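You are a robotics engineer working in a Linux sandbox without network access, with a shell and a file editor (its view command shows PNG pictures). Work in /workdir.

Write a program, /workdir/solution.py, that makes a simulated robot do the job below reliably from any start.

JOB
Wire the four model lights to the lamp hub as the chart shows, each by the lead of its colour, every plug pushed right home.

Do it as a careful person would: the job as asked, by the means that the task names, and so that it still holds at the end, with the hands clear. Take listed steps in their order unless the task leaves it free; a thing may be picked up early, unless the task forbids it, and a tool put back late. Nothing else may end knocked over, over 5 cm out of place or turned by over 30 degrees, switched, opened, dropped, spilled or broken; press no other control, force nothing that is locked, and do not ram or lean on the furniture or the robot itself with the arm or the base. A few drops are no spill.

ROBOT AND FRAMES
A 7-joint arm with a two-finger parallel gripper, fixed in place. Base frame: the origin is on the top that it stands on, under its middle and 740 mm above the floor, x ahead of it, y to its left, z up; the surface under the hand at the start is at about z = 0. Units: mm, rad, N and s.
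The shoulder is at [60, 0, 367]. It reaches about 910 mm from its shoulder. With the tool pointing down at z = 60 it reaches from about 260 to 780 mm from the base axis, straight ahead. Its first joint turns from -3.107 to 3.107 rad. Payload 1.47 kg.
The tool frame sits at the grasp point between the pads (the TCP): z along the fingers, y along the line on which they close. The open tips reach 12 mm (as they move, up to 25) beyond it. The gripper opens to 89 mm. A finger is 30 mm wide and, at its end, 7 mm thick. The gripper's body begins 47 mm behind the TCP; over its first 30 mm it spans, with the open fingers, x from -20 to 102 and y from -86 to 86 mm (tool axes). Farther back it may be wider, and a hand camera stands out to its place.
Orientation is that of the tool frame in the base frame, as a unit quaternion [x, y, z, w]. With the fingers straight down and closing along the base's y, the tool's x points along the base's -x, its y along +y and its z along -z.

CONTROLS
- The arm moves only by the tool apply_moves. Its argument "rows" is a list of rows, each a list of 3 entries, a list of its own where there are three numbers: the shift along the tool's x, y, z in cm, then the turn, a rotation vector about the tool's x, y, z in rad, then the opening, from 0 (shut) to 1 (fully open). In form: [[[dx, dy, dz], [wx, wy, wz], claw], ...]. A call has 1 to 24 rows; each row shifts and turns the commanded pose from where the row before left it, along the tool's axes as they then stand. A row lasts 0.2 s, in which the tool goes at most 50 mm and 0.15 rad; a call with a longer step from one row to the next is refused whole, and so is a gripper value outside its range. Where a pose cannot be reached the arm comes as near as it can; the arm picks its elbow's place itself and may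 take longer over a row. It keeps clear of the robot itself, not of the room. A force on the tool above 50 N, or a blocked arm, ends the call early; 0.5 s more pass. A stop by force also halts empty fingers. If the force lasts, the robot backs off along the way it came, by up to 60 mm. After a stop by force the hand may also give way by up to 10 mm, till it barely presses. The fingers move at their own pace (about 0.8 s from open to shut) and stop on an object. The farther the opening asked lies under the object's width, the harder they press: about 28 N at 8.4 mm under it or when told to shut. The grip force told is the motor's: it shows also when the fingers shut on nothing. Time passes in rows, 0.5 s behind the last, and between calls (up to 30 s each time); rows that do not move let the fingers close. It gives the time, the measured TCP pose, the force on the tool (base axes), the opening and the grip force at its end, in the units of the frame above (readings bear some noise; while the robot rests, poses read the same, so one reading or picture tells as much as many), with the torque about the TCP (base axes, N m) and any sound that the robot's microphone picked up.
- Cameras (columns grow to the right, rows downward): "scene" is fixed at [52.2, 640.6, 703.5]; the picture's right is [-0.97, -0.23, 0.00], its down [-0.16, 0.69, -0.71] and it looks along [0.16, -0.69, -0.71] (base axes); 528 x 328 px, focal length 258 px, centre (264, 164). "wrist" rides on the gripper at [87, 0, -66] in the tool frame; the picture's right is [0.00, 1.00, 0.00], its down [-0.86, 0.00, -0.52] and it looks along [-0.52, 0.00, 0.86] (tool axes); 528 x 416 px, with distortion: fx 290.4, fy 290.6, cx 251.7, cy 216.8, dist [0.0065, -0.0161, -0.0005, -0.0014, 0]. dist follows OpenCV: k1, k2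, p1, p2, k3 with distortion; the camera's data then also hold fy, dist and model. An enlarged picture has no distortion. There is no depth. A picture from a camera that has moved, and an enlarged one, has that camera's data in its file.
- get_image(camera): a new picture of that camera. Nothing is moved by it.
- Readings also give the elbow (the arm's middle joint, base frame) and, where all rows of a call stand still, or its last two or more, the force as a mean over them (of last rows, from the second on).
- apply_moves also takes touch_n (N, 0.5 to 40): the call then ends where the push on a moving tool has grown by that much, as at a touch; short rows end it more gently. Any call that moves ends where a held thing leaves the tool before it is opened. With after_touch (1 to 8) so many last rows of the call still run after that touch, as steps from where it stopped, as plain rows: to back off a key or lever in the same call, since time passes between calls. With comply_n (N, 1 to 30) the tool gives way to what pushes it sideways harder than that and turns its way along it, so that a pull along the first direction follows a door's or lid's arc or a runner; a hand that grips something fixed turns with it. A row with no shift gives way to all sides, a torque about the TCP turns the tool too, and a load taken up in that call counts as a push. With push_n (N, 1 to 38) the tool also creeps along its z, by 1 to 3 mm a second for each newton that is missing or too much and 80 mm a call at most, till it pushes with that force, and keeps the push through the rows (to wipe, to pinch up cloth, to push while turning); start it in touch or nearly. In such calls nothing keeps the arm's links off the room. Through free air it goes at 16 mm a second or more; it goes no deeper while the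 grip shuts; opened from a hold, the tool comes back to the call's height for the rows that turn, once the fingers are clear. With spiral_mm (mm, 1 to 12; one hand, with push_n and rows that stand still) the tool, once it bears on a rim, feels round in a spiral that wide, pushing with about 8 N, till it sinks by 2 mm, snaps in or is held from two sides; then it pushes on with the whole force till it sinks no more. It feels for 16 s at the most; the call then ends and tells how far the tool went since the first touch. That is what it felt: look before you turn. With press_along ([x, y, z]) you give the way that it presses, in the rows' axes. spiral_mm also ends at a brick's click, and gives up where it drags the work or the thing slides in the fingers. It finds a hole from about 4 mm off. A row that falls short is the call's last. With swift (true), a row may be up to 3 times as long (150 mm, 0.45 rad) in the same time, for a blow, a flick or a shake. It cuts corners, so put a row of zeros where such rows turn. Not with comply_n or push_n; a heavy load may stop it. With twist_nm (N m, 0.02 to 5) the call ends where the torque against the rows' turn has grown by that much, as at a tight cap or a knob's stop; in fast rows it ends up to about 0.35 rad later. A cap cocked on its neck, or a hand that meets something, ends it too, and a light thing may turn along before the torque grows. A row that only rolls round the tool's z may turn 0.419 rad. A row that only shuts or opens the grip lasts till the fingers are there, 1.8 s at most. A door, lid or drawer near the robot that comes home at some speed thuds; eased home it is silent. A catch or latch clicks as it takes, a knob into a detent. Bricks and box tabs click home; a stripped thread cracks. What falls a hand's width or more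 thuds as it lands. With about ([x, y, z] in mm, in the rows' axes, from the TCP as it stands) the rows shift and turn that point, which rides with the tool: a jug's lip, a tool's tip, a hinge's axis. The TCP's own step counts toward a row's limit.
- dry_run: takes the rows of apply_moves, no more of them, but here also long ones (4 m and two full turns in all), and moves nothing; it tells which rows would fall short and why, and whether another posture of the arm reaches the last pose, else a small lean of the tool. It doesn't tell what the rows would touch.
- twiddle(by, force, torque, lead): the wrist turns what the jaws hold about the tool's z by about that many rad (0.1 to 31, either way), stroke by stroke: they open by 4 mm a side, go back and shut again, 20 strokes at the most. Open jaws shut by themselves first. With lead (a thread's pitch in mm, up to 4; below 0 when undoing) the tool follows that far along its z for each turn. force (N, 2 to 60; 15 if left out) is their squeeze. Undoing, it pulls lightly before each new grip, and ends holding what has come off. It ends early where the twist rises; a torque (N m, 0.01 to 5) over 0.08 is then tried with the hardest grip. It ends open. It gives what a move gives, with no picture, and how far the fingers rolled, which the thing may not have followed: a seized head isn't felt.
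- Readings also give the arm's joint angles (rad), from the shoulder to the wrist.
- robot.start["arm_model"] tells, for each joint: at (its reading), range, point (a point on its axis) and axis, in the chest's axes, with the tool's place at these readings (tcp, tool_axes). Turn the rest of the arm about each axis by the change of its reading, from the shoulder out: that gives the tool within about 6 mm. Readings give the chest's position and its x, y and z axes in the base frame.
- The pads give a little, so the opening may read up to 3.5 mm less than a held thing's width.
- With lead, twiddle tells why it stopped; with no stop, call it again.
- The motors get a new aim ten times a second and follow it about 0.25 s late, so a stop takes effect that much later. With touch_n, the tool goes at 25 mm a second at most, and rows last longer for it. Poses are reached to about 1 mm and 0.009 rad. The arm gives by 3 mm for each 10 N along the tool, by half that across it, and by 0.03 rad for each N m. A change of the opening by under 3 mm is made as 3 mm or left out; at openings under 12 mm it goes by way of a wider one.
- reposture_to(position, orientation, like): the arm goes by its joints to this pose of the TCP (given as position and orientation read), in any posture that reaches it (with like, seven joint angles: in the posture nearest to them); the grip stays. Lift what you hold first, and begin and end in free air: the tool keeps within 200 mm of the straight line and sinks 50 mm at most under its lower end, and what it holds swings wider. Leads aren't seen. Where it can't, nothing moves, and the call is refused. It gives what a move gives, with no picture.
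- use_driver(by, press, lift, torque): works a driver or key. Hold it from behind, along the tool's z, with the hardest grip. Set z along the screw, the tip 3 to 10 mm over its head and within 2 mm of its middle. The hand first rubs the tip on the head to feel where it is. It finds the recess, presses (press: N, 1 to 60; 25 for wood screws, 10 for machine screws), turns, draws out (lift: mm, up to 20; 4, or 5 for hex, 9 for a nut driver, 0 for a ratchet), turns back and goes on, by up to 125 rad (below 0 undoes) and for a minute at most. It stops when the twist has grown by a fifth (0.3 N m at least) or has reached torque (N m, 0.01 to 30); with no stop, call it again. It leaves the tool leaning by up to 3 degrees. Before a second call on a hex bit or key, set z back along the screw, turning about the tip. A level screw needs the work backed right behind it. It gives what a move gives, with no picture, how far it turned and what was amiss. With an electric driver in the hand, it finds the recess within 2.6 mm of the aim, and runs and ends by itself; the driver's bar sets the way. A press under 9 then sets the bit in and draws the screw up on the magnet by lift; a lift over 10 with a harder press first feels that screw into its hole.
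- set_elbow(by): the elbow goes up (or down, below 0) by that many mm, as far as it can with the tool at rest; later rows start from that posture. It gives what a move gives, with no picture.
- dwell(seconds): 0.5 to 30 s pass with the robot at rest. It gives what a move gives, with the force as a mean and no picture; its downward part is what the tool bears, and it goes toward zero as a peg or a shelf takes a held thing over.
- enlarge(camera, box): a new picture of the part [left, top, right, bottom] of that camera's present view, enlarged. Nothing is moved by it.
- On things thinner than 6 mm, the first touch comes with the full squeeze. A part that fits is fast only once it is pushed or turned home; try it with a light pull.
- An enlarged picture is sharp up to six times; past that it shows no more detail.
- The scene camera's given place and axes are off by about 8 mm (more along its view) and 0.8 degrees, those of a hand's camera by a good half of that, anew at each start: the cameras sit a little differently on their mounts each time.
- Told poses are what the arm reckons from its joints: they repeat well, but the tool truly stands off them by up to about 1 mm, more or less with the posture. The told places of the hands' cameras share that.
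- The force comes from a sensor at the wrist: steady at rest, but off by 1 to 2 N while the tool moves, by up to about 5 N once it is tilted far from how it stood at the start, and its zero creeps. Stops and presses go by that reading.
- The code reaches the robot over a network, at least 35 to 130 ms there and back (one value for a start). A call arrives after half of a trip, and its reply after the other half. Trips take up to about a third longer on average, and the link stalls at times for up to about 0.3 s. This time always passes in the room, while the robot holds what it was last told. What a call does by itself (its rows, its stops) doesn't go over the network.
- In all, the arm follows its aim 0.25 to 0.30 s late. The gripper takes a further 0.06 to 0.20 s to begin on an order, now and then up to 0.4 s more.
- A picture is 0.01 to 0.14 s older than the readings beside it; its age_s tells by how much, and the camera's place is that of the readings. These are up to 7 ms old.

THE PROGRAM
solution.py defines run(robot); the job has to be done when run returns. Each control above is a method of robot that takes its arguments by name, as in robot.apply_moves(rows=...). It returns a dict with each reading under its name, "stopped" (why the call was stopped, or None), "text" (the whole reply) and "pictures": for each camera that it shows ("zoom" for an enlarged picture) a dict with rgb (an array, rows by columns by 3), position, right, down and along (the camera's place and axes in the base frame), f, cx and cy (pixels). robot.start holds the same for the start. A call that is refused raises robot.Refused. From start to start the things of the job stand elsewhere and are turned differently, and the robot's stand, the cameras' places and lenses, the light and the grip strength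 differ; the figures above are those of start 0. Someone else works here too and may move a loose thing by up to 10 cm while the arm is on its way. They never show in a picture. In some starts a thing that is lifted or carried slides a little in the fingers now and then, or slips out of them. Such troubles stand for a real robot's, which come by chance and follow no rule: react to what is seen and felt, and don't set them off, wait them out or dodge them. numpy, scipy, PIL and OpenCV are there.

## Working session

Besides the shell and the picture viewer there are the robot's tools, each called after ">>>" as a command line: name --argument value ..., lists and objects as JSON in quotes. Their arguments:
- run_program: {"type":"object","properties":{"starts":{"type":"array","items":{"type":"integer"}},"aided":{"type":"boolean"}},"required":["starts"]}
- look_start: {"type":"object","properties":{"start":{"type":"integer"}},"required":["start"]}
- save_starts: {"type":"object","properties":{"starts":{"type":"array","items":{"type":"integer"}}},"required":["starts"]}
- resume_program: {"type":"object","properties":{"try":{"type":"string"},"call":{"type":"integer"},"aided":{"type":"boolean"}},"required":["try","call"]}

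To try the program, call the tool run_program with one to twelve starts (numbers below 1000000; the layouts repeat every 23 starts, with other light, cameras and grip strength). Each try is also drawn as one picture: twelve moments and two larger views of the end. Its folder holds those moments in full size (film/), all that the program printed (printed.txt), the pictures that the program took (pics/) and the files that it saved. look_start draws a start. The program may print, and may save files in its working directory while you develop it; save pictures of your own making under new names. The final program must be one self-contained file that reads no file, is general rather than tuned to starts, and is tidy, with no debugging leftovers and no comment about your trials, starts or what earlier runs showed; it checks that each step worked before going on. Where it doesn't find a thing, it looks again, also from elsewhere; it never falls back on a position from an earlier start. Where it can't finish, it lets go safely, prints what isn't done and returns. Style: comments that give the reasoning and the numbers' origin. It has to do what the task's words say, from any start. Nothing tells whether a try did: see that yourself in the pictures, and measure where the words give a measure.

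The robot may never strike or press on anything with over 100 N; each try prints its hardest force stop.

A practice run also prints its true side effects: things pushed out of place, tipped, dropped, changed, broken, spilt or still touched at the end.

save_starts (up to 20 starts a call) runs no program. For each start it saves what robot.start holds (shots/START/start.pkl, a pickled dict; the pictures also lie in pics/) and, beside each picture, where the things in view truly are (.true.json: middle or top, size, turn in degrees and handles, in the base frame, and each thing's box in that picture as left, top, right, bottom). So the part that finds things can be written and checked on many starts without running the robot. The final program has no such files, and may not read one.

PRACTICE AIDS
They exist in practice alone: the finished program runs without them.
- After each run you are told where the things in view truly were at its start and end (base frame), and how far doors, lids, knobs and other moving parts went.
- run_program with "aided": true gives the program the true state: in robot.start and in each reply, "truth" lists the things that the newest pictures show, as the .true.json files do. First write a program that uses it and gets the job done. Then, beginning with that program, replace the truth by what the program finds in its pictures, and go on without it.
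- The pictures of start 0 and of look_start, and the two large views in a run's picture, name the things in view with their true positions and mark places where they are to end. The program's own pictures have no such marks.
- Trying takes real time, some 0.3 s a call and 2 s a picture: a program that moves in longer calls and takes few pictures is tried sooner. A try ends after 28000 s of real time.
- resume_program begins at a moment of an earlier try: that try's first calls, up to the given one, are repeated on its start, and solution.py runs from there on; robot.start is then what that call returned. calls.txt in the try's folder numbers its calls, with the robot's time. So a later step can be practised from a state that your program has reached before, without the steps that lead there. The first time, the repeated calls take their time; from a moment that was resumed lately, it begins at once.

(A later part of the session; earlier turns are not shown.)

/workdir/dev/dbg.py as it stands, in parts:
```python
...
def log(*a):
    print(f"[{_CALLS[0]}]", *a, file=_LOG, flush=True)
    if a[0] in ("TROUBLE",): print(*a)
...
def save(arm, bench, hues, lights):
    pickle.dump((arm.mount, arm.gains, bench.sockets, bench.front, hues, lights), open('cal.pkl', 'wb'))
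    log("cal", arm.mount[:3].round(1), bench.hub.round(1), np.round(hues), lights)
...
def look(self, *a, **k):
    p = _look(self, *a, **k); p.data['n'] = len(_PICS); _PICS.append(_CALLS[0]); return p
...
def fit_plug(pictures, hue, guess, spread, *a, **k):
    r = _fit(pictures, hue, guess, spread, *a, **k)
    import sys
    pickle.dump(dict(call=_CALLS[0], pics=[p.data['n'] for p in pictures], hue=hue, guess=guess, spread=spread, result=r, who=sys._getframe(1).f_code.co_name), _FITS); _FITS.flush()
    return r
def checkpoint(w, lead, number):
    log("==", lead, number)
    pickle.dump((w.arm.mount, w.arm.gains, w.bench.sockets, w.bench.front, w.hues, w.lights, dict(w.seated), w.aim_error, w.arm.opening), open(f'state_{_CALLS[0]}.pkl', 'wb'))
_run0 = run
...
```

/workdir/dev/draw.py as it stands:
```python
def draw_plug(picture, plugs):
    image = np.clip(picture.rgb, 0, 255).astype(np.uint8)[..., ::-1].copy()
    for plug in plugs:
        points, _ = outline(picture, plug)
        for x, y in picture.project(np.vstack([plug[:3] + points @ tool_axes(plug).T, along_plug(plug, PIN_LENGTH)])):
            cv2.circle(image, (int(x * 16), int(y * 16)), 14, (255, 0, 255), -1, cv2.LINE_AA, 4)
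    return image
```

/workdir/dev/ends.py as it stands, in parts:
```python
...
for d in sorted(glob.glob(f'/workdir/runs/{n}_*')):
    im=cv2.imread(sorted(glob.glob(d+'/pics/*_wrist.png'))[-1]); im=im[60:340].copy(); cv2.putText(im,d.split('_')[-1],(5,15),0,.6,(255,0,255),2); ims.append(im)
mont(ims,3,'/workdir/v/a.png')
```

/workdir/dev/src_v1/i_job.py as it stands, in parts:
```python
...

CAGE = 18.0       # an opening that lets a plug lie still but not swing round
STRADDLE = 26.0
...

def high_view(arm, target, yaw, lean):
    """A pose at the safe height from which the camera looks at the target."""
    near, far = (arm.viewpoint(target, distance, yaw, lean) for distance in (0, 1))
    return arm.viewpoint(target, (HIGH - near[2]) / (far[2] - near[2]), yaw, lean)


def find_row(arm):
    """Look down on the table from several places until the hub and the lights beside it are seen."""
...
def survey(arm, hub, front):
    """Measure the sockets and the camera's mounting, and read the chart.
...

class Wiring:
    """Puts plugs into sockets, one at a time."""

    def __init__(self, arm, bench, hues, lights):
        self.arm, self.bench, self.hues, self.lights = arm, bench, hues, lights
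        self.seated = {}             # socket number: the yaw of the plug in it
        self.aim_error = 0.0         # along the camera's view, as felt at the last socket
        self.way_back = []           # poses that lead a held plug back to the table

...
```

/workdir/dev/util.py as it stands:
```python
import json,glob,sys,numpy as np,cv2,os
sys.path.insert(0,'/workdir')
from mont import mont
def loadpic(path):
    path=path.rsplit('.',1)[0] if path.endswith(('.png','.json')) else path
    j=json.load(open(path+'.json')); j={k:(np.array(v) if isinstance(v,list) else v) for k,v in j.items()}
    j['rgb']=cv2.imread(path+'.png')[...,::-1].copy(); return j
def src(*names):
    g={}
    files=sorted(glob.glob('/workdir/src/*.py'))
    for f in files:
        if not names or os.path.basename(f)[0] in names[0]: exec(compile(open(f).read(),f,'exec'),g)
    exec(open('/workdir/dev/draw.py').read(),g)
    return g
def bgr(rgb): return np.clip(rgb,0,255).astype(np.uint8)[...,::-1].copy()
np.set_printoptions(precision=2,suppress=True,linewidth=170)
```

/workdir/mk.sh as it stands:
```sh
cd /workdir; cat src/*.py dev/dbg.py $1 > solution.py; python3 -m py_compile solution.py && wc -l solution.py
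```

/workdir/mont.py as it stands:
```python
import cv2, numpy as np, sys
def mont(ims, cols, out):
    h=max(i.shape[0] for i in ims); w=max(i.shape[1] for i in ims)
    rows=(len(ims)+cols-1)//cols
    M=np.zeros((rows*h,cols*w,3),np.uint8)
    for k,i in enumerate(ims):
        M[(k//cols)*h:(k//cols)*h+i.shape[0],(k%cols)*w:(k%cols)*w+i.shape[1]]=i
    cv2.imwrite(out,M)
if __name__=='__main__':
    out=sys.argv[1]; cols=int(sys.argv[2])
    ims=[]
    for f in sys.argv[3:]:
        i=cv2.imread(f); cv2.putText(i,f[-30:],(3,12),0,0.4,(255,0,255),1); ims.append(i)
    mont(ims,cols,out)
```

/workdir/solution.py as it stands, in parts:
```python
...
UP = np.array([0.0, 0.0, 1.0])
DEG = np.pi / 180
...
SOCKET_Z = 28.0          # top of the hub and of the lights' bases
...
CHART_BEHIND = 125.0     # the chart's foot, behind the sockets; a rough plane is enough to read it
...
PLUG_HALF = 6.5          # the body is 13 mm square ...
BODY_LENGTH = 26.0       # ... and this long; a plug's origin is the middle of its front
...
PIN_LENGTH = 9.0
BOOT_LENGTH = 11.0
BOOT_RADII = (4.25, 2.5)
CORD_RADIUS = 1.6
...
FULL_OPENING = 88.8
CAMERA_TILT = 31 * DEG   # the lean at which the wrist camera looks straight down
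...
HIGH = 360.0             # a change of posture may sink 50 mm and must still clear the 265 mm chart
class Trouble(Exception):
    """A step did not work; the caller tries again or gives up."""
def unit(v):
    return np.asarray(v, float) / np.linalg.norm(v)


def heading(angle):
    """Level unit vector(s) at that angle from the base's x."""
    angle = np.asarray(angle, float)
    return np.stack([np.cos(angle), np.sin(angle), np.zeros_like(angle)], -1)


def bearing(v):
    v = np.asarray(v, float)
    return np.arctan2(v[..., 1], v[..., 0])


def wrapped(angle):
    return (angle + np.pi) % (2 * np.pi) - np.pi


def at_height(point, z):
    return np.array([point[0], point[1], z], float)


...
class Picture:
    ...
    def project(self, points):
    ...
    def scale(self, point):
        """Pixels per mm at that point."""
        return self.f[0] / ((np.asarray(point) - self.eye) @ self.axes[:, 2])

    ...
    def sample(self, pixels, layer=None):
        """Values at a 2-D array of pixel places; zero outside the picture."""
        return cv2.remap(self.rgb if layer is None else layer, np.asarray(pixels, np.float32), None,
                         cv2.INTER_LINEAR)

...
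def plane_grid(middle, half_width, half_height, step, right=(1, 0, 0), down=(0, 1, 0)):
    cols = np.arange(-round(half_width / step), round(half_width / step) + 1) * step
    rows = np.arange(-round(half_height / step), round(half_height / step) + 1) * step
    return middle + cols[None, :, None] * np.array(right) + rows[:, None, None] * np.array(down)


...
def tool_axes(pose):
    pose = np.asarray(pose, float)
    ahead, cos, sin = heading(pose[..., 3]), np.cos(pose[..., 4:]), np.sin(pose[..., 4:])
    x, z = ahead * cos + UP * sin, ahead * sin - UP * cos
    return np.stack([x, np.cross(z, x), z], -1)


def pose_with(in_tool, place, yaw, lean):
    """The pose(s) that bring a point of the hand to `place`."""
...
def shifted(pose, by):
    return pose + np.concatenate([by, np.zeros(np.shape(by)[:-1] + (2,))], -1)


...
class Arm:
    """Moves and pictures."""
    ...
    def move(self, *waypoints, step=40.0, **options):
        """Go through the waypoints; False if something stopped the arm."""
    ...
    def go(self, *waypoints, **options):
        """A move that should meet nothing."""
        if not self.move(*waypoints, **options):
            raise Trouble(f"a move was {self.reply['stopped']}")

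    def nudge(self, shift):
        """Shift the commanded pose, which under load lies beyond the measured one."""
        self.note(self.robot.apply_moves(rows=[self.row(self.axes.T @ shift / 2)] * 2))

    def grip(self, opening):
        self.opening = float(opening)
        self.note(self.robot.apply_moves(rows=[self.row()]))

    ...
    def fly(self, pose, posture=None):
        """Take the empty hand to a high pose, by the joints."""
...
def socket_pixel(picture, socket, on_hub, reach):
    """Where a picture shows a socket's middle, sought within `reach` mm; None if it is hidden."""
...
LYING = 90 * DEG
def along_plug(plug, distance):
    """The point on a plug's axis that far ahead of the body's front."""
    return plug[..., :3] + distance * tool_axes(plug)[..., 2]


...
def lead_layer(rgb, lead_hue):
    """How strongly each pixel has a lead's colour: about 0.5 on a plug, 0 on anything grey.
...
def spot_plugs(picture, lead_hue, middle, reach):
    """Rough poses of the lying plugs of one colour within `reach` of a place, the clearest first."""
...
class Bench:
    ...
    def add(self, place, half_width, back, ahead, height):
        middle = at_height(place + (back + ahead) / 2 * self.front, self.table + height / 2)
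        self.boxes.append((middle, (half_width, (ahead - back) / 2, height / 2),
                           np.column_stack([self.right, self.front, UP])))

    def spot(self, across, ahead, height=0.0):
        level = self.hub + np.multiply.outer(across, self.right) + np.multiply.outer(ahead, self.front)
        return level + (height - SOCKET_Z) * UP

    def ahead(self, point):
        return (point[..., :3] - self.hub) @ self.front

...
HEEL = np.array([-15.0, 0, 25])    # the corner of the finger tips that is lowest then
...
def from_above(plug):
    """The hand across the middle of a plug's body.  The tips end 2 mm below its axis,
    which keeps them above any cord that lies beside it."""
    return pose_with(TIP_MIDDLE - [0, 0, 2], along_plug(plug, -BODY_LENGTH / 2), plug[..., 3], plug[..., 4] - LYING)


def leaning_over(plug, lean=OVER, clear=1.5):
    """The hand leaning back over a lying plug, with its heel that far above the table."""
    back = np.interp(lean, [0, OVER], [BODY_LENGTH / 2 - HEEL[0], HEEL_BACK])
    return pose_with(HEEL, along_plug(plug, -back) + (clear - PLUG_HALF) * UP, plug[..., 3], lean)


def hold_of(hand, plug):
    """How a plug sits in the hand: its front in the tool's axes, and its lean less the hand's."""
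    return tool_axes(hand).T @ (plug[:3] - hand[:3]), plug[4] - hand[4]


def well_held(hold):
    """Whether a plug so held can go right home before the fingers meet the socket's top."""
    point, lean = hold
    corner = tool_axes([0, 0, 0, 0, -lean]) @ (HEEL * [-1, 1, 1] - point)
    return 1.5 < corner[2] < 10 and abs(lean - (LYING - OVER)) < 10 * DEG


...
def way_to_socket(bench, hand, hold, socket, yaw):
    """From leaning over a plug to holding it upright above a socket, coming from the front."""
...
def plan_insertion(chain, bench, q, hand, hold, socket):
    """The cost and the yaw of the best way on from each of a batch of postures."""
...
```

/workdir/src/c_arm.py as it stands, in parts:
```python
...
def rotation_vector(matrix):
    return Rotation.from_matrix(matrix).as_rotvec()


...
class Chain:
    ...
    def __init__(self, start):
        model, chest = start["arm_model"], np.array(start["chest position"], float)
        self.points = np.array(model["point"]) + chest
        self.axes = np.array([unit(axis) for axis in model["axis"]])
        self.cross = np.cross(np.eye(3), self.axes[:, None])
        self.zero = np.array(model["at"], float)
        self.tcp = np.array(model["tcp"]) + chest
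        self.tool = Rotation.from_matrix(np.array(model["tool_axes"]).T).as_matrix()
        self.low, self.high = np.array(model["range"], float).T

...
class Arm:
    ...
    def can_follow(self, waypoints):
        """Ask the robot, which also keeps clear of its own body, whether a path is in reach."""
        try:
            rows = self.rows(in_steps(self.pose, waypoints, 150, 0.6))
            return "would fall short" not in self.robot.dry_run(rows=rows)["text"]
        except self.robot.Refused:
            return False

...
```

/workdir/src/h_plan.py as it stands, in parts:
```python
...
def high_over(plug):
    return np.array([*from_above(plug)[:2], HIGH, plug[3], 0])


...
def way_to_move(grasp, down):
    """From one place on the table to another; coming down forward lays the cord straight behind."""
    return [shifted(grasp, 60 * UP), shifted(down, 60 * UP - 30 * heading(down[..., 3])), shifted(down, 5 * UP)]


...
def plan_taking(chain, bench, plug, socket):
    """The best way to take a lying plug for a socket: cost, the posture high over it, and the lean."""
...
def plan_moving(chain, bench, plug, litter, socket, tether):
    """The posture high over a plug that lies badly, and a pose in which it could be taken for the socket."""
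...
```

```bash
cd /workdir && python3 - <<'EOF'
s=open('src/i_job.py').read()
head=s[:s.index('class Wiring')]
a=head.index('CAGE = 18'); b=head.index('def high_view')
head=head[:a]+'''STRADDLE = 24.0      # the opening for going over a plug
PUSH = 25.0          # a plug begins to slide in the fingers at about 27 N
LOOSE = (15, 15, 15, 1, 0.2)             # a fit's spread for a plug that lies somewhere
RIGID = (0.05, 3, 10, 0.005, 0.002)      # ... and for one whose distance and lean are known


'''+head[b:]
body='''class Hand:
    """Takes, moves and inserts single plugs."""

    def __init__(self, arm, bench):
        self.arm, self.bench = arm, bench
        self.aim_error = 0.0      # along the camera's view, as felt at the last sockets
        self.way_back = []        # poses that lead a held plug back to where it lay

    def holding(self):
        return self.arm.opening == 0 and self.arm.width > 4

    def carry(self, *waypoints):
        """Move a held plug, slowly enough to stop if its cord catches."""
        for pose in waypoints:
            self.way_back.append(self.arm.pose)
            self.arm.go(pose, step=25, touch_n=8)
            if not self.holding():
                raise Trouble("the plug slipped out of the fingers")

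    def withdraw(self):
        """Part the fingers, draw back along them and rise toward the open middle of the table."""
        arm = self.arm
        arm.grip(STRADDLE)
        back = shifted(arm.pose, -40 * arm.axes[:, 2])
        high = np.r_[at_height((back[:3] + self.bench.spot(0, 100)) / 2, HIGH), back[3], back[4] / 2]
        with contextlib.suppress(Trouble):
            arm.go(back, step=15)
            arm.go(shifted(back, 70 * UP), high)

    def give_up(self):
        """Put a held plug back where it lay, and get clear."""
        arm = self.arm
        if self.holding():
            for pose in [*self.way_back[:0:-1], shifted(self.way_back[0], 10 * UP)]:
                with contextlib.suppress(Trouble):
                    arm.move(pose, step=25)
            with contextlib.suppress(Trouble):
                arm.move(self.way_back[0], step=2, touch_n=3)
        if arm.tcp[2] < HIGH - 5:
            self.withdraw()

    # ---- from the table

    def approach(self, hue, plug, posture, near_pose):
        """Come down on a plug and measure it from two places.  `near_pose` gives the second from its pose."""
        arm, pictures, middles = self.arm, [], []
        arm.grip(STRADDLE)
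        arm.fly(high_over(plug), posture)
        for place in (lambda p: shifted(from_above(p), 140 * UP), near_pose):
            arm.go(place(plug))
            middle = along_plug(plug, -BODY_LENGTH / 2)
            pictures.append(arm.look(middle, 45))
            # Someone may have moved the lead while the arm was on its way.
            found = [p for p in spot_plugs(pictures[-1], hue, middle, 55) if abs(wrapped(p[3] - plug[3])) < 0.5]
            if not found:
                raise Trouble("the plug is no longer where it was")
            guess = min(found, key=lambda p: np.linalg.norm(p[:2] - plug[:2]))
            guess[3] = plug[3] + wrapped(guess[3] - plug[3])
            plug, _ = fit_plug(pictures[-1:], hue, guess, (0.5, 15, 15, 1, 0.02))
            middles.append(along_plug(plug, -BODY_LENGTH / 2))
        crossing = least_squares(lambda place: np.concatenate(
            [p.project(place) - p.project(m) for p, m in zip(pictures, middles)]), middles[-1]).x
        plug, share = fit_plug(pictures, hue, shifted(plug, crossing - middles[-1]), LOOSE)
        log("found", plug[:3].round(1), np.degrees(plug[3:]).round(), round(share, 2))
        if share < 0.5:
            raise Trouble("the plug is not clearly seen")
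        return plug

    def lies_flat(self, plug, within):
        return abs(plug[2] - self.bench.table - PLUG_HALF) < within and abs(plug[4] - LYING) < 9 * DEG

    def flat(self, plug):
        return np.array([*plug[:2], self.bench.table + PLUG_HALF, plug[3], LYING])

    def move_plug(self, hue, plug, posture, goal):
        """Take a plug from above and set it down in another pose."""
        arm = self.arm
        plug = self.approach(hue, plug, posture, lambda p: shifted(from_above(p), 50 * UP))
        if self.lies_flat(plug, 5):
            plug = self.flat(plug)
        # By the body; if something is in the way there, by the boot.
        for back, least, most in ((BODY_LENGTH / 2, 10.5, 14.5), (BODY_LENGTH + 17, 4, 10)):
            grasp = from_above(plug, back)
            arm.go(shifted(grasp, 18 * UP))
            if arm.move(grasp, step=3, touch_n=4) or arm.tcp[2] < grasp[2] + 2.5:
                arm.grip(0)
                if least < arm.width < most:
                    break
                arm.grip(STRADDLE)
            log("blocked", back, arm.width, (arm.tcp - grasp[:3]).round(1))
            arm.go(shifted(arm.pose, 18 * UP))
        else:
            raise Trouble("the fingers did not get hold of the plug")
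        self.way_back = [arm.pose]
        way = way_to_move(arm.pose, from_above(goal, back))
        self.carry(*way)
        self.way_back = [way[-1]]
        arm.move(shifted(way[-1], -8 * UP), step=1.5, touch_n=2)
        self.withdraw()

    def take(self, hue, plug, posture, lean):
        """Grip a lying plug with the hand leaning over it; gives the hold."""
        arm = self.arm
        plug = self.approach(hue, plug, posture, lambda p: leaning_over(p, lean, 42))
        if not self.lies_flat(plug, 4):
            raise Trouble("the plug does not lie flat on the table")
        if not arm.move(leaning_over(self.flat(plug), lean, 18), leaning_over(self.flat(plug), lean, 6),
                        step=8, touch_n=4):
            raise Trouble("a finger came down on something")
        # The table, felt with the heel, tells the plug's distance better than a picture does.
        if arm.move(leaning_over(self.flat(plug), lean, -4), step=0.8, touch_n=2):
            raise Trouble("the table was not felt")
        table = (arm.tcp + arm.axes @ HEEL)[2]
        if table > self.bench.table + 2.6:      # the heel stands on a cord, and can grip above it
            table -= 2 * CORD_RADIUS
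        arm.go(shifted(arm.pose, 1.0 * UP))
        arm.grip(0)
        self.way_back = [arm.pose]
        if not 10.5 < arm.width < 14.5:
            raise Trouble(f"the fingers shut to {arm.width:.1f} mm, not on a plug")
        # The fingers have centred the plug; it may have slid along between them.
        middle = arm.tcp + (plug[:3] - arm.tcp) @ heading(arm.yaw) * heading(arm.yaw)
        guess = np.r_[middle[:2], table + PLUG_HALF, arm.yaw, LYING]
        picture = arm.look(along_plug(guess, -BODY_LENGTH / 2), 28)
        plug, share = max((fit_plug([picture], hue, shifted(guess, slide * heading(arm.yaw)), RIGID)
                           for slide in (0, -5, 5)), key=lambda fit: fit[1])
        hold = hold_of(arm.pose, plug)
        log("hold", round(table, 1), arm.width, (tool_axes(guess).T @ (plug[:3] - guess[:3])).round(1), hold[0].round(1), np.degrees(hold[1]).round(1), round(share, 2))
        if share < 0.5 or not well_held(hold):
            raise Trouble("the plug is badly held")
        return hold

    # ---- into the socket

    def sight(self, hue, number, hold, yaw):
        """Come down toward a socket, measuring it and the held plug with the same camera pose,
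        so that the arm's and the camera's errors drop out.  Gives the socket and the hold."""
        arm, socket, sightings = self.arm, self.bench.sockets[number], []
        for height in (80, 45, 20):
            self.carry(pose_with(hold[0], socket + height * UP, yaw, -hold[1]))
            held = np.r_[arm.tcp + arm.axes @ hold[0], arm.yaw, arm.pose[4] + hold[1]]
            picture = arm.look(socket, 20) if height > 20 else arm.look([socket, along_plug(held, -32)], 12)
            pixel = socket_pixel(picture, socket, number < 4, 6)
            if pixel is not None:
                sightings.append((picture, pixel))
        # The survey, good to a millimetre or two, stands in for views that a cord spoils.
        found = least_squares(lambda place: np.concatenate(
            [(p.project(place) - pixel) / p.scale(place) / 0.15 for p, pixel in sightings] + [place - socket]), socket).x
        plug, share = fit_plug([picture], hue, held, RIGID)
        log("sight", (found - socket).round(1), len(sightings), (tool_axes(held).T @ (plug[:3] - held[:3])).round(1), round(share, 2))
        if share < 0.6 or abs(plug[2] - held[2]) > 1.2:      # it has slid in the fingers
            plug, share = fit_plug([picture], hue, held, (2, 1, 5, 0.01, 0.05), (8, 4, 2.5, 1.5, 1))
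            log("SLID", (tool_axes(held).T @ (plug[:3] - held[:3])).round(1), np.degrees(plug[4]).round(1), round(share, 2))
        hold = hold_of(arm.pose, plug)
        if share < 0.5 or not well_held(hold):
            raise Trouble("the plug has shifted in the fingers")
        return found, hold

    def press(self, travel, most):
        """Push straight down until a plug snaps home, `travel` mm from here, or the push is `most` N.
        Gives whether the pin is in the hole, and whether it snapped.

        Under load the arm gives sideways, by half as much as upward, and would jam the pin:
        so every step also steers against the side force (the arm gives about 0.6 mm for each
        newton) and against the tilt."""
        arm, trace = self.arm, []
        rest, start, straight = arm.force, arm.tcp, arm.axes
        shifts, tilts, side, touched, snapped, entered = np.zeros(3), np.zeros(3), np.zeros(3), None, False, True
        for _ in range(40):
            shift, tilt = side - 2 * UP, 0.7 * rotation_vector(straight @ arm.axes.T)
            arm.nudge(shift, tilt)
            shifts, tilts = shifts + shift, tilts + tilt
            force, gap = arm.force - rest, travel + (arm.tcp - start)[2]
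            side = 0.6 * at_height(force, 0) * (force[2] > 1.5)
            trace.append("%.1f:%.0f/%.0f%s" % (gap, force[2], np.hypot(*force[:2]), "S" * ("snap" in arm.reply["text"])))
            if touched is None and force[2] > 2:
                touched = gap
            if force[2] > 13 and gap > PIN_LENGTH - 2 and touched - gap < 1.3:
                entered = False
            if not entered or snapped and (force[2] > 15 or gap < 0) or force[2] > most or gap < -5:
                break
            snapped |= "snap" in arm.reply["text"]      # one more step follows the snap
        log("press", *trace)
        snapped |= "snap" in arm.reply["text"]
        arm.nudge(arm.tcp - start - shifts, -tilts)      # unload, or the arm would jump when the fingers part
        return entered, snapped

    def insert(self, hue, number, hold):
        """Bring a held plug to a socket and push it in; gives the socket's place and whether it snapped."""
        arm, bench = self.arm, self.bench
        costs, _, yaws = plan_insertion(arm.chain, bench, arm.joints[None], arm.pose, hold, bench.sockets[number])
        for yaw in yaws[costs < UNSAFE][:6]:
            way = way_to_socket(bench, arm.pose, hold, bench.sockets[number], yaw)
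            if arm.can_follow(way):
                break
            log("dry run refused", np.degrees(yaw).round())
        else:
            raise Trouble("no safe way to the socket was found")
        log("insert", costs[0].round(2), np.degrees([arm.yaw, yaw]).round())
        self.carry(*way[:-1])
        socket, hold = self.sight(hue, number, hold, yaw)
        # The hole takes the round pin from 1.3 mm off, and the picture is least sure along its view.
        for along, across in ((0, 0), (1.6, 0), (-1.6, 0), (3.2, 0), (-3.2, 0), (0.8, 1.5), (0.8, -1.5),
                              (-0.8, 1.5), (-0.8, -1.5), (4.8, 0), (-4.8, 0)):
            aim = socket + (self.aim_error + along) * heading(yaw) + across * heading(yaw + np.pi / 2)
            hover = pose_with(hold[0], aim + (PIN_LENGTH + 2.5) * UP, yaw, -hold[1])
            arm.go(shifted(arm.pose, max(hover[2] - arm.tcp[2], 0) * UP), hover, step=8)
            arm.go(hover)
            entered, snapped = self.press(PIN_LENGTH + 2.5, PUSH)
            if entered:
                self.aim_error += 0.6 * along
                return socket, snapped
        raise Trouble("the pin did not find the hole")

    def see_home(self, hue, socket, snapped):
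        """Let go of a plug in a socket and look whether it is right home; if not, push it there."""
        arm = self.arm
        yaw, lean = arm.pose[3:]
        for _ in range(3):
            arm.grip(STRADDLE)
            arm.go(shifted(arm.pose, -45 * arm.axes[:, 2]), step=15)
            picture = arm.look(socket + 15 * UP, 28)
            plug, share = max((fit_plug([picture], hue, np.r_[socket + gap * UP, yaw, 0], (0.3, 2, 10, 0.1, 0.03))
                               for gap in (0, 4.5)), key=lambda fit: fit[1])
            gap = plug[2] - socket[2]
            log("seated", (plug[:3] - socket).round(1), round(share, 2), snapped)
            if share < 0.5 and not snapped:
                raise Trouble("the plug does not stand in the socket")
            if gap < 1.5 and share >= 0.5 or snapped and (gap < 2.5 or share < 0.7):
                return
            # On the ledge round the boot the fingers can push harder than their grip holds.
            ledge = pose_with(TOE, at_height(plug, plug[2] + BODY_LENGTH + 3), yaw, lean)
            arm.go(shifted(ledge, 20 * UP), ledge, step=10)
            arm.grip(2 * BOOT_RADII[0] + 0.5)
            _, snapped = self.press(min(gap, PIN_LENGTH - 5) + 3, 38)
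            arm.go(shifted(arm.pose, 2 * UP))
        raise Trouble("the plug would not go home")


class Wiring:
    """Keeps track of the eight ends, and finds a plug for each."""

    def __init__(self, arm, bench, hues, lights):
        self.arm, self.bench, self.hues, self.lights = arm, bench, hues, lights
        self.hand = Hand(arm, bench)
        self.standing = set()      # sockets with a plug in them ...
        self.home = set()          # ... and those where it is right home
        # The hub's ends go first, then the lights from the inside out: that way no finished
        # lead lies over a socket that is still empty.
        self.ends = [(lead, lead) for lead in range(len(hues))] + sorted(
            enumerate(lights), key=lambda end: np.linalg.norm(bench.sockets[end[1]] - bench.hub))

    def views(self, ahead):
        """Pictures of the table from high up: from the middle, and as long as more are asked for, from the sides."""
        arm, bench = self.arm, self.bench
        arm.grip(FULL_OPENING)
        for across, shift, turn in ((0, 0, 0), (0, -90, 0), (150, 0, -60), (-150, 0, 60), (0, -90, 180)):
            try:
                arm.fly(high_view(arm, bench.spot(across, ahead + shift, SOCKET_Z),
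                                  bearing(bench.front) + turn * DEG, CAMERA_TILT))
            except Trouble:
                continue
            yield arm.look()

    def loose_plugs(self, picture, lead):
        """The lying plugs of a lead, each confirmed in an enlarged picture, and whether each lies free."""
        bench, hue, found = self.bench, self.hues[lead], []
        wanted = sum(n not in self.standing for n in (lead, self.lights[lead]))
        for guess in spot_plugs(picture, hue, bench.spot(0, 100, PLUG_HALF), 450):
            middle = along_plug(guess, -BODY_LENGTH / 2)
            seated = any(np.linalg.norm(np.cross(unit(middle - picture.eye), bench.sockets[n] + 15 * UP - picture.eye)) < 16
                         for n in self.standing)
            if seated or bench.ahead(middle) < -CHART_BEHIND or len(found) == wanted:
                continue
            close = self.arm.look(middle, 50)
            plug, share = fit_plug([close], hue, guess, (3, 15, 15, 1, 0.1))
            if share > 0.5:
                beside = plane_grid(along_plug(plug, -24) - 3 * UP, 14, 21, 1, heading(plug[3]), heading(plug[3] + np.pi / 2))
                colours = close.sample(close.project(beside))
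                layers = [lead_layer(colours, other) > 0.15 for other in self.hues]
                layers[lead][7:-7] = False      # the plug itself, seen from aslant
                crowding = np.any(layers, 0).mean()
                log("loose", plug[:3].round(), np.degrees(plug[3:]).round(), round(share, 2), round(crowding, 2))
                found.append((plug, crowding < 0.02))
        return found

    def litter(self, picture, plug, lead):
        """Points of the table covered by leads, except for the end that is about to be moved."""
        grid = plane_grid(self.bench.spot(0, 130, 3), 420, 130, 2, self.bench.right, self.bench.front)
        points = [self.bench.sockets]
        for n, hue in enumerate(self.hues):
            covered = grid[picture.sample(picture.project(grid), lead_layer(picture.rgb, hue)) > 0.08]
            if n == lead:
                covered = covered[np.linalg.norm(covered - along_plug(plug, -45), axis=1) > 60]
            points.append(covered)
        return np.vstack(points)

    def fetch(self, lead, number, attempt):
        """Get a plug of the lead into the hand; gives the hold.  Every other attempt moves the plug first."""
        chain, bench, hue = self.arm.chain, self.bench, self.hues[lead]
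        socket = bench.sockets[number]
        tether = next((bench.sockets[n] for n in (lead, self.lights[lead]) if n in self.standing), None)
        for moves in range(4):
            for picture in self.views(110):
                plugs = self.loose_plugs(picture, lead)
                if plugs:
                    break
            else:
                raise Trouble("no loose plug of the lead is in view")
            plans = [(*plan_taking(chain, bench, self.hand.flat(plug), socket), plug) for plug, free in plugs
                     if free or moves > 1]
            cost, posture, lean, plug = min(plans, key=lambda plan: plan[0], default=(UNSAFE,) * 4)
            log("plan", [round(p[0], 1) for p in plans], np.degrees(lean or 0).round())
            if cost < 6 + 2 * moves and (moves or attempt % 2 == 0):
                return self.hand.take(hue, self.hand.flat(plug), posture, lean)
            plug = sorted(plugs, key=lambda found: not found[1])[attempt // 2 % len(plugs)][0]
            posture, goal = plan_moving(chain, bench, plug, self.litter(picture, plug, lead), socket, tether)
            self.hand.move_plug(hue, plug, posture, goal)
        raise Trouble("the plug does not stay where the hand can lean over it")

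    def plug_in(self, lead, number, attempt):
        hue = self.hues[lead]
        socket, snapped = self.hand.insert(hue, number, self.fetch(lead, number, attempt))
        self.standing.add(number)
        self.bench.add(socket, 8, -8, 8, SOCKET_Z + BODY_LENGTH + BOOT_LENGTH)
        self.hand.see_home(hue, socket, snapped)
        self.home.add(number)
        self.hand.withdraw()

    def check(self):
        """Forget the sockets in which no view shows a plug of the right colour."""
        unseen = set(self.standing)
        for picture in self.views(20):
            for lead, number in self.ends:
                body = self.bench.sockets[number] + plane_grid(15 * UP, 3, 8, 1, self.bench.right, UP)
                seen = np.mean(lead_layer(picture.sample(picture.project(body)), self.hues[lead]) > 0.15)
                log("check", number, round(seen, 2))
                if seen > 0.5:
                    unseen.discard(number)
            if not unseen:
                return
        self.standing -= unseen
        self.home -= unseen

    def wire(self):
        """Gives the ends that are not done.  One that fails twice waits till the others are out of its way."""
        for first in range(0, 8, 2):
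            for lead, number in self.ends:
                for attempt in (first, first + 1):
                    if number not in self.standing:
                        checkpoint(self, lead, number)
                        try:
                            self.plug_in(lead, number, attempt)
                        except Trouble as trouble:
                            log("TROUBLE", lead, number, trouble)
                            self.arm.look()
                            self.hand.give_up()
            self.check()
            if len(self.standing) == len(self.ends):
                break
        return [end for end in self.ends if end[1] not in self.home]


def run(robot):
    arm = Arm(robot)
    for hub, front in find_row(arm):
        try:
            bench, hues, lights = survey(arm, hub, front)
        except Trouble as trouble:
            print(f"Looking again: {trouble}.")
            continue
        save(arm, bench, hues, lights)
        for lead, number in Wiring(arm, bench, hues, lights).wire():
            print(f"Not done: the lead of port {lead + 1} is not home in {'the hub' if number == lead else 'its light'}.")
        return
    print("Not done: nothing is wired, as the hub, the lights and the chart were not all made out.")
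'''
open('src/i_job.py','w').write(head+body)
s=open('dev/dbg.py').read()
s=s.replace("dict(w.seated), w.aim_error, w.arm.opening","set(w.standing), w.hand.aim_error, w.arm.opening")
open('dev/dbg.py','w').write(s)
EOF
sh mk.sh && python3 -m pyflakes solution.py 2>&1 | head; python3 -c "import solution"
```

```text
1398 solution.py
python3.13: No module named pyflakes
```

>>> run_program --starts '[2,3]'

```text
start 2: the program ran to its end; ended at 741 s after 539 calls; force stops 0; side effects: none; picture: runs/020_start2/film.png
truly, at the start (base frame, mm): blue lead middle [402.0, 9.0, 2.0]; blue plug middle [537.0, 22.0, 7.0], turned 156.0 degrees; blue plug middle [525.0, -25.0, 7.0], turned 78.0 degrees; red lead middle [355.0, 81.0, 2.0]; red plug middle [485.0, 119.0, 7.0], turned 15.0 degrees; red plug middle [482.0, 71.0, 7.0], turned -93.0 degrees; yellow lead middle [727.0, -9.0, 2.0]; yellow plug middle [604.0, 32.0, 7.0], turned -151.0 degrees; yellow plug middle [596.0, -16.0, 7.0], turned 5.0 degrees; green lead middle [746.0, 154.0, 2.0]; green plug middle [613.0, 132.0, 7.0], turned -162.0 degrees; green plug middle [637.0, 89.0, 7.0], turned 106.0 degrees
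truly, at the end (base frame, mm): blue lead middle [665.0, -107.0, 82.0]; blue plug middle [861.0, -106.0, 42.0], turned -51.0 degrees; blue plug middle [580.0, -105.0, 42.0], turned -91.0 degrees; red lead middle [600.0, -106.0, 67.0]; red plug middle [500.0, -105.0, 42.0], turned -90.0 degrees; red plug middle [745.0, -105.0, 42.0], turned -91.0 degrees; yellow lead middle [530.0, -106.0, 70.0]; yellow plug middle [620.0, -105.0, 42.0], turned 100.0 degrees; yellow plug middle [376.0, -105.0, 42.0], turned 90.0 degrees; green lead middle [505.0, -126.0, 79.0]; green plug middle [540.0, -105.0, 42.0], turned 99.0 degrees; green plug middle [590.0, -170.0, 12.0], turned 14.0 degrees; wiring chart middle [572.0, -308.0, 133.0], turned -180.0 degrees
TROUBLE 2 2 no safe way to move a plug was found
TROUBLE 2 7 no safe way to move a plug was found
TROUBLE 2 7 no safe way to move a plug was found
TROUBLE 2 7 no safe way to move a plug was found
TROUBLE 2 7 no safe way to move a plug was found
TROUBLE 2 7 no safe way to move a plug was found
TROUBLE 2 7 no safe way to move a plug was found
TROUBLE 2 7 no safe way to move a plug was found
TROUBLE 2 7 no safe way to move a plug was found
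Not done: the lead of port 3 is not home in its light.

start 3: the program ran to its end; ended at 831 s after 638 calls; force stops 0; side effects: none; picture: runs/020_start3/film.png
truly, at the start (base frame, mm): blue lead middle [246.0, 294.0, 4.0]; blue plug middle [338.0, 390.0, 7.0], turned 27.0 degrees; blue plug middle [357.0, 345.0, 7.0], turned 68.0 degrees; red lead middle [209.0, 197.0, 2.0]; red plug middle [254.0, 324.0, 7.0], turned 68.0 degrees; red plug middle [292.0, 293.0, 7.0], turned 55.0 degrees; yellow lead middle [501.0, 519.0, 2.0]; yellow plug middle [397.0, 433.0, 7.0], turned 15.0 degrees; yellow plug middle [439.0, 408.0, 7.0], turned 76.0 degrees; green lead middle [519.0, 574.0, 4.0]; green plug middle [388.0, 552.0, 7.0], turned 148.0 degrees; green plug middle [408.0, 508.0, 7.0], turned -169.0 degrees; wiring chart middle [621.0, 171.0, 133.0], turned -135.0 degrees
truly, at the end (base frame, mm): blue lead middle [374.0, 264.0, 35.0]; blue plug middle [484.0, 336.0, 42.0], turned -46.0 degrees; blue plug middle [379.0, 335.0, 7.0], turned 159.0 degrees; red lead middle [480.0, 334.0, 57.0]; red plug middle [601.0, 453.0, 42.0], turned -36.0 degrees; red plug middle [428.0, 280.0, 42.0], turned -35.0 degrees; yellow lead middle [436.0, 274.0, 66.0]; yellow plug middle [512.0, 363.0, 42.0], turned 146.0 degrees; yellow plug middle [339.0, 191.0, 42.0], turned 145.0 degrees; green lead middle [450.0, 416.0, 32.0]; green plug middle [384.0, 479.0, 9.0], turned -134.0 degrees; green plug middle [456.0, 308.0, 42.0], turned 145.0 degrees; wiring chart middle [621.0, 171.0, 133.0], turned -135.0 degrees
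TROUBLE 2 7 a move was stopped in row 7: the force on the tool changed by as much as was asked; the commanded pose now lies on the row's line, as far along as the tool got
TROUBLE 2 7 the plug is not clearly seen
TROUBLE 1 4 no safe way to move a plug was found
TROUBLE 1 4 no safe way to move a plug was found
TROUBLE 2 7 the plug does not lie flat on the table
TROUBLE 2 7 the plug is not clearly seen
TROUBLE 1 4 no safe way to move a plug was found
TROUBLE 1 4 no safe way to move a plug was found
TROUBLE 2 7 the plug does not lie flat on the table
TROUBLE 2 7 the plug is not clearly seen
TROUBLE 1 4 no safe way to move a plug was found
TROUBLE 1 4 no safe way to move a plug was found
TROUBLE 2 7 the plug does not lie flat on the table
TROUBLE 2 7 the plug is not clearly seen
TROUBLE 1 4 no safe way to move a plug was found
TROUBLE 1 4 no safe way to move a plug was found
Not done: the lead of port 3 is not home in its light.
Not done: the lead of port 2 is not home in its light.
```

```bash
cd /workdir; for s in 2 3; do echo "#### $s"; cut -c1-190 runs/020_start$s/log.txt | grep -v "check\|TROUBLE.*no safe way to move" | head -100 | sed 's/\.0\b//g; s/  */ /g'; done
```

```text
#### 2
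[32] cal [ 1.6 -0.9 2.2] [ 560.9 -105.3 27.6] [ 52. -140. 132. 3.] [6 4 7 5]
[32] == 0 0
[37] loose [593. 36. 4.] [161. 90.] 1 0
[38] loose [585. -12. 6.] [162. 88.] 1 0
[38] plan [100, 100] 0
[38] moving 0.9 7 [562. 100.] [161. 110.]
[45] found [592.5 36.9 3.7] [162. 88.] 0.94
[60] loose [557. 96. 6.] [138. 89.] 1 0
[61] loose [585. -12. 5.] [157. 87.] 1 0
[61] plan [np.float64(1.5), 100] 52
[68] found [555.9 97.8 8.9] [138. 93.] 0.97
[73] hold 0.7 13.3 [-0. 0.7 0.5] [ 3.8 0.7 40.1] 38 1
[74] insert 0.53 [138. 100.]
[85] sight [ 0.3 -0.1 -0.1] 3 [-0. -0.5 -0.3] 1
[98] press 9.8:0/0 8.8:1/1 7.6:3/1 6.4:7/2 5.4:8/1 5.1:11/1 4.1:13/2 3.7:16/2 3.4:17/0 -0.4:14/1S -0.3:17/1
[102] seated [ 0.2 0. -0.2] 1 True
[105] == 1 1
[110] loose [552. 21. 4.] [-4. 89.] 1 0
[111] loose [540. -27. 4.] [355. 89.] 1 0
[111] plan [np.float64(4.7), np.float64(3.3)] 52
[118] found [540.1 -26.5 8.7] [355. 92.] 0.97
[123] hold 1 13.3 [-0. 0.6 0.2] [ 3.2 0.6 39.2] 38 0.95
[124] insert 0.86 [355. 450.]
[135] sight [ 0.3 -0.4 -0.2] 3 [-0. 0.3 0.1] 0.98
[147] press 9.5:1/0 8.1:2/1 7.6:4/0 6.1:6/1 5.1:10/3 4.9:11/1 4.1:14/0 1.1:11/0S 0.4:13/1 0.3:17/3
[151] seated [ 0.1 -0.1 0.1] 1 True
[154] == 2 2
[159] loose [627. 84. 4.] [200. 91.] 0.92 0
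[160] loose [603. 127. 5.] [200. 91.] 0.93 0
[160] plan [100, 100] 0
[161] == 2 2
[166] loose [627. 84. 4.] [200. 90.] 0.9 0
[167] loose [603. 127. 5.] [200. 90.] 0.94 0
[167] plan [100, 100] 0
[167] moving 3.3 12 [542. 85.] [200. 230.]
[174] found [625.5 85.3 4.9] [200. 89.] 0.92
[189] loose [542. 84. 5.] [231. 86.] 0.99 0
[190] loose [616. 113. 5.] [303. 91.] 0.94 0.02
[190] plan [np.float64(2.6), np.float64(1.3)] 60
[197] found [615. 112.7 7.4] [303. 90.] 0.97
[202] hold 0.2 13.3 [-0. 0.6 0. ] [-0.8 0.6 38.6] 30.3 0.98
[203] insert 0.98 [303. 460.]
[214] sight [ 0.3 -0.5 -0.5] 3 [-0. -0.1 -0. ] 0.76
[227] press 10.7:0/1 9.6:3/3 8.7:5/1 8.2:7/0 7.4:10/1 6.4:14/3 6.1:15/0 5.6:19/2 5.2:21/1 1.5:17/1S 1.2:21/2
[231] seated [ 0.1 -0.1 0.2] 1 True
[234] == 3 3
[239] loose [498. 72. 6.] [ 7. 90.] 0.93 0
[240] loose [500. 120. 6.] [ 7. 90.] 0.93 0
[240] plan [np.float64(5.2), np.float64(2.4)] 60
[247] found [499.8 120.9 6.9] [ 7. 88.] 0.97
[252] hold 0.8 12.9 [0. 0.6 0.1] [-1.3 0.6 38.5] 29.6 0.82
[253] insert 1.58 [ 7. 90.]
[264] sight [ 0.4 -0.4 -0.3] 2 [-0. 0.1 0.2] 0.96
[276] press 9.5:1/1 8.6:3/1 7.4:6/1 6.6:8/1 5.6:10/1 5.3:13/1 4.4:17/2 2.2:13/2 0.3:18/3S 0.1:19/1
[280] seated [-0.1 -0. 0.2] 0.91 True
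[283] == 0 6
[288] loose [586. -9. 5.] [139. 87.] 1 0
[288] plan [100] 0
[288] moving 1.81 2 [622. 99.] [139. 90.]
[295] found [586.5 -8.8 3.9] [139. 87.] 0.93
[310] loose [623. 100. 6.] [91. 89.] 1 0
[310] plan [np.float64(1)] 52
[317] found [622.5 101.1 6.9] [91. 88.] 0.97
[322] hold 0.8 13.3 [-0. 0.8 0.2] [ 3.6 0.8 39.3] 38.2 0.96
[323] insert 0.1 [91. 90.]
[334] sight [ 0.3 -0.6 -0.4] 3 [-0. -0.1 0.1] 1
[345] press 9.4:-1/0 8.1:2/1 7.1:5/1 5.4:9/1 5.2:12/1 3.8:16/1 2.5:16/0 0.4:16/0S -0.1:19/1
[349] seated [-0.1 -0. 0.1] 1 True
[352] == 3 5
[357] loose [491. 81. 7.] [79. 89.] 1 0
[357] plan [np.float64(2.8)] 45
[364] found [490.5 81.1 5.7] [79. 86.] 0.97
[369] hold 0.4 13.3 [-0. 0.7 0.4] [ 7.5 0.7 39.3] 45.2 0.97
[370] insert 0.34 [79. 90.]
[381] sight [-0.1 -0. 0.6] 2 [ 0. -0.3 -0.1] 0.89
[396] press 9.7:0/0 8.4:2/1 7.6:3/1 6.9:6/1 6.6:7/2 5.9:8/0 5.1:11/2 4.9:13/2 4.4:15/1 4.1:15/1 3.7:19/3 0.2:15/2S -0:17/1
[400] seated [ 0.2 -0. 0.4] 0.87 True
[403] == 2 7
[408] loose [ 582. -171. 6.] [292. 89.] 0.69 0.17
[408] plan [] 5730
[409] == 2 7
[414] loose [ 582. -171. 6.] [292. 90.] 0.67 0.17
[414] plan [] 5730
[415] == 1 4
[420] loose [552. 28. 4.] [37. 90.] 1 0
[420] plan [np.float64(3.7)] 45
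[427] found [552.4 27.8 5.6] [37. 86.] 0.97
[432] hold 0.5 13.3 [-0. 0.6 0.5] [ 7.2 0.6 39.5] 45 1
[433] insert 1.21 [ 37. 130.]
[444] sight [-0. 0. 0.6] 2 [-0. -0.2 -0.6] 0.91
[462] press 9.1:1/1 8.2:3/1 7.6:5/2 6.9:6/0 6.7:6/1 6.4:9/2 5.3:8/2 4.8:12/5 4.8:11/2 4.7:14/2 4.4:16/1 4:16/1 3.9:20/5 3.3:19/1 -0.2:17/2S -0.2:21/4
[466] seated [ 0.1 -0. 0.5] 1 True
[476] == 2 7
[481] loose [ 595. -186. 5.] [284. 90.] 0.81 0
[481] plan [100] 0
[482] == 2 7
[487] loose [ 595. -186. 4.] [284. 90.] 0.79 0
[487] plan [100] 0
[501] == 2 7
[506] loose [ 595. -186. 4.] [284. 90.] 0.79 0
#### 3
[32] cal [-0.3 -0.7 -2.7] [471. 321.1 27.9] [ 50. -139. 131. 4.] [6 4 7 5]
[32] == 0 0
[37] loose [390. 423. 7.] [229. 89.] 1 0
[38] loose [432. 397. 7.] [231. 88.] 1 0
[38] plan [100, 100] 0
[38] moving 2.53 9 [269. 410.] [229. 195.]
[45] found [387.9 422.6 7.3] [230. 88.] 0.93
[60] loose [273. 409. 8.] [203. 89.] 0.99 0
[61] loose [428. 396. 7.] [212. 89.] 1 0
[61] plan [np.float64(1.4), 100] 52
[68] found [273.6 410.2 7.9] [204. 89.] 0.71
[73] hold -0.1 12.9 [0. 0.3 0.6] [ 3.7 0.3 39.9] 37.9 0.99
[74] insert 0.56 [204. 145.]
[85] sight [-2.2 1.8 0.9] 3 [ 0. 0.5 -0.3] 0.93
[97] press 9.1:0/0 7.7:2/0 6.7:4/1 5.8:6/1 4.6:8/1 4.4:10/1 3.4:12/2 1.1:9/1 -0.4:11/1S -0.3:16/2
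[101] seated [0. 0.1 0.2] 1 True
[104] == 1 1
[109] loose [351. 396. 4.] [32. 87.] 1 0
[110] loose [369. 350. 3.] [31. 88.] 1 0
[110] plan [np.float64(5.2), np.float64(5.4)] 45
[117] found [350.1 395.8 4.8] [32. 90.] 0.95
[122] hold 0.3 13.3 [ 0. 0.7 -0. ] [ 6.9 0.7 39.1] 45 0.91
[123] insert 2.5 [ 32. 135.]
[134] sight [-0.7 1.3 -0.3] 2 [-0. -0.1 -0.6] 0.88
[146] press 10.2:2/1 9.4:4/1 8.8:6/0 7.7:8/2 7.2:11/1 7.1:12/0 6.2:16/1 5.8:18/0 2.8:16/0S 1.9:19/1
[150] seated [-0.1 -0. 0.7] 1 True
[153] == 2 2
[158] loose [379. 510. 7.] [209. 89.] 0.94 0
[159] loose [377. 549. 6.] [194. 87.] 1 0
[159] plan [100, 100] 0
[159] moving 2.33 12 [340. 480.] [209. 175.]
[166] found [376.4 509.5 8.1] [209. 89.] 0.92
[181] loose [343. 480. 7.] [183. 89.] 1 0
[182] loose [377. 548. 6.] [196. 88.] 1 0
[182] plan [np.float64(3.1), 100] 45
[189] found [342.6 480.4 5.3] [183. 90.] 0.97
[194] hold -0.1 13.3 [-0. 0.9 -0. ] [ 6.6 0.9 39.2] 45 1
[195] insert 0.6 [183. 145.]
[206] sight [-1. 1.5 -0.2] 2 [-0. -0.2 -0.3] 0.8
[217] press 10.5:1/2 9.5:3/2 8.2:6/1 6.9:9/2 6.4:11/1 5.9:13/1 3.3:13/1 1.4:13/0S 1.3:18/2
[221] seated [ 0. -0. 0.5] 1 True
[224] == 3 3
[229] loose [300. 303. 6.] [60. 91.] 0.94 0
[230] loose [262. 335. 8.] [60. 89.] 0.93 0
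[230] plan [100, 100] 0
[230] moving 2.21 12 [368. 424.] [60. 55.]
[237] found [300.3 305.4 9.1] [61. 89.] 0.94
[252] loose [368. 423. 5.] [55. 90.] 1 0
[253] loose [265. 336. 6.] [36. 90.] 0.94 0
[253] plan [np.float64(1.8), np.float64(6.9)] 52
[260] found [367.2 421.4 9.4] [55. 90.] 0.89
[265] hold 0.4 13.3 [-0. 0.7 0.9] [ 3.8 0.7 39.9] 38.2 0.87
[266] insert 0.63 [ 55. 145.]
[277] sight [-1.1 2.1 0.5] 3 [ 0. 0.1 -0.1] 0.79
[290] press 9.4:0/0 8.4:3/1 7.6:5/0 6.9:7/1 6.3:10/2 5.8:12/2 5:16/2 4.5:18/1 3.8:21/1 0.2:18/1S 0.3:23/1
[294] seated [0. 0.2 0.3] 0.9 True
[297] == 0 6
[302] loose [425. 384. 7.] [207. 89.] 1 0
[302] plan [100] 0
[302] moving 4.94 3 [340. 480.] [207. 155.]
[309] found [421.9 384.8 8.2] [206. 88.] 0.92
[324] loose [343. 479. 7.] [162. 88.] 1 0
[324] plan [np.float64(2.4)] 52
[331] found [343.2 479. 8.2] [162. 91.] 0.93
[336] hold -0.2 13.3 [0. 1.1 0.8] [ 3.2 1.1 39.4] 38.2 1
[337] insert 0.21 [162. 145.]
[348] sight [-0.5 2.4 0.3] 2 [ 0. -0.6 -0.2] 0.87
[359] press 9.9:1/1 8.2:3/1 7.3:8/1 6.4:10/0 5.8:14/1 4.8:18/1 4.3:20/0 0.6:17/0S 0.6:21/2
[363] seated [0.2 0.5 0.5] 0.86 True
[366] == 3 5
[371] loose [248. 367. 8.] [110. 90.] 1 0
[371] plan [np.float64(4.4)] 45
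[378] found [247.6 367.3 4.5] [111. 89.] 0.96
[383] hold 0.4 13.3 [0. 0.7 0. ] [ 6.7 0.7 38.7] 45 0.96
[384] insert 0.94 [111. 145.]
[395] sight [-2. 0.7 -0.1] 2 [ 0. -0.2 0.6] 0.74
[411] press 10.4:0/0 9.3:2/1 8.1:4/1 7.4:6/1 7.1:7/1 6.3:9/1 6:11/1 5.7:13/1 5.4:15/1 5:16/1 4.6:19/1 2.3:18/0 0.6:18/1S 0.5:20/0
[415] seated [0.1 0.3 0.4] 0.88 True
[418] == 2 7
[423] loose [360. 503. 5.] [124. 90.] 1 0
[423] plan [np.float64(1.2)] 52
[430] found [360.1 502.4 3.3] [125. 87.] 0.97
[435] hold 0 12.9 [ 0. 0.8 -0.1] [ 3.5 0.8 39.9] 37.9 0.97
[436] insert 0.2 [124. 125.]
[440] TROUBLE 2 7 a move was stopped in row 7: the force on the tool changed by as much as was asked; the commanded pose now lies on the row's line, as far along as the tool got
[450] == 2 7
[455] loose [374. 487. 7.] [139. 91.] 0.64 0
[455] plan [np.float64(1.1)] 52
[455] moving 1.62 3 [326. 466.] [139. 135.]
[462] found [364.8 496.4 35.4] [137. 85.] 0.47
[462] TROUBLE 2 7 the plug is not clearly seen
[466] == 1 4
[471] loose [389. 344. 4.] [52. 89.] 1 0
[471] plan [100] 0
[472] == 1 4
[477] loose [389. 344. 5.] [53. 90.] 0.99 0
[477] plan [100] 0
[485] == 2 7
[490] loose [375. 487. 7.] [139. 91.] 0.65 0
[490] plan [np.float64(1.1)] 52
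```

```bash
cd /workdir && cat > dev/over.py <<'EOF'
# over.py run [first last] : the overview pictures of a run
from util import *
d='runs/'+sys.argv[1]; a,b=map(int,sys.argv[2:4]) if len(sys.argv)>2 else (0,99)
fs=[f for f in sorted(glob.glob(d+'/pics/*_wrist.png'),key=lambda p:int(os.path.basename(p).split('_')[0]))][8:]
ims=[]
for f in fs[a:b]:
    p=loadpic(f); i=bgr(p['rgb']*170./np.percentile(p['rgb'],70))
    if p['position'][2]>400 and p['along'][2]<-.98: i=i[70:400]
    else: i=cv2.resize(i,(419,330))
    cv2.putText(i,os.path.basename(f)[:4],(3,15),0,.6,(255,0,255),2); ims.append(i)
mont(ims,3,'v/a.png'); print(len(fs))
EOF
python3 dev/over.py 020_start2 0 12
```

```text
39
```

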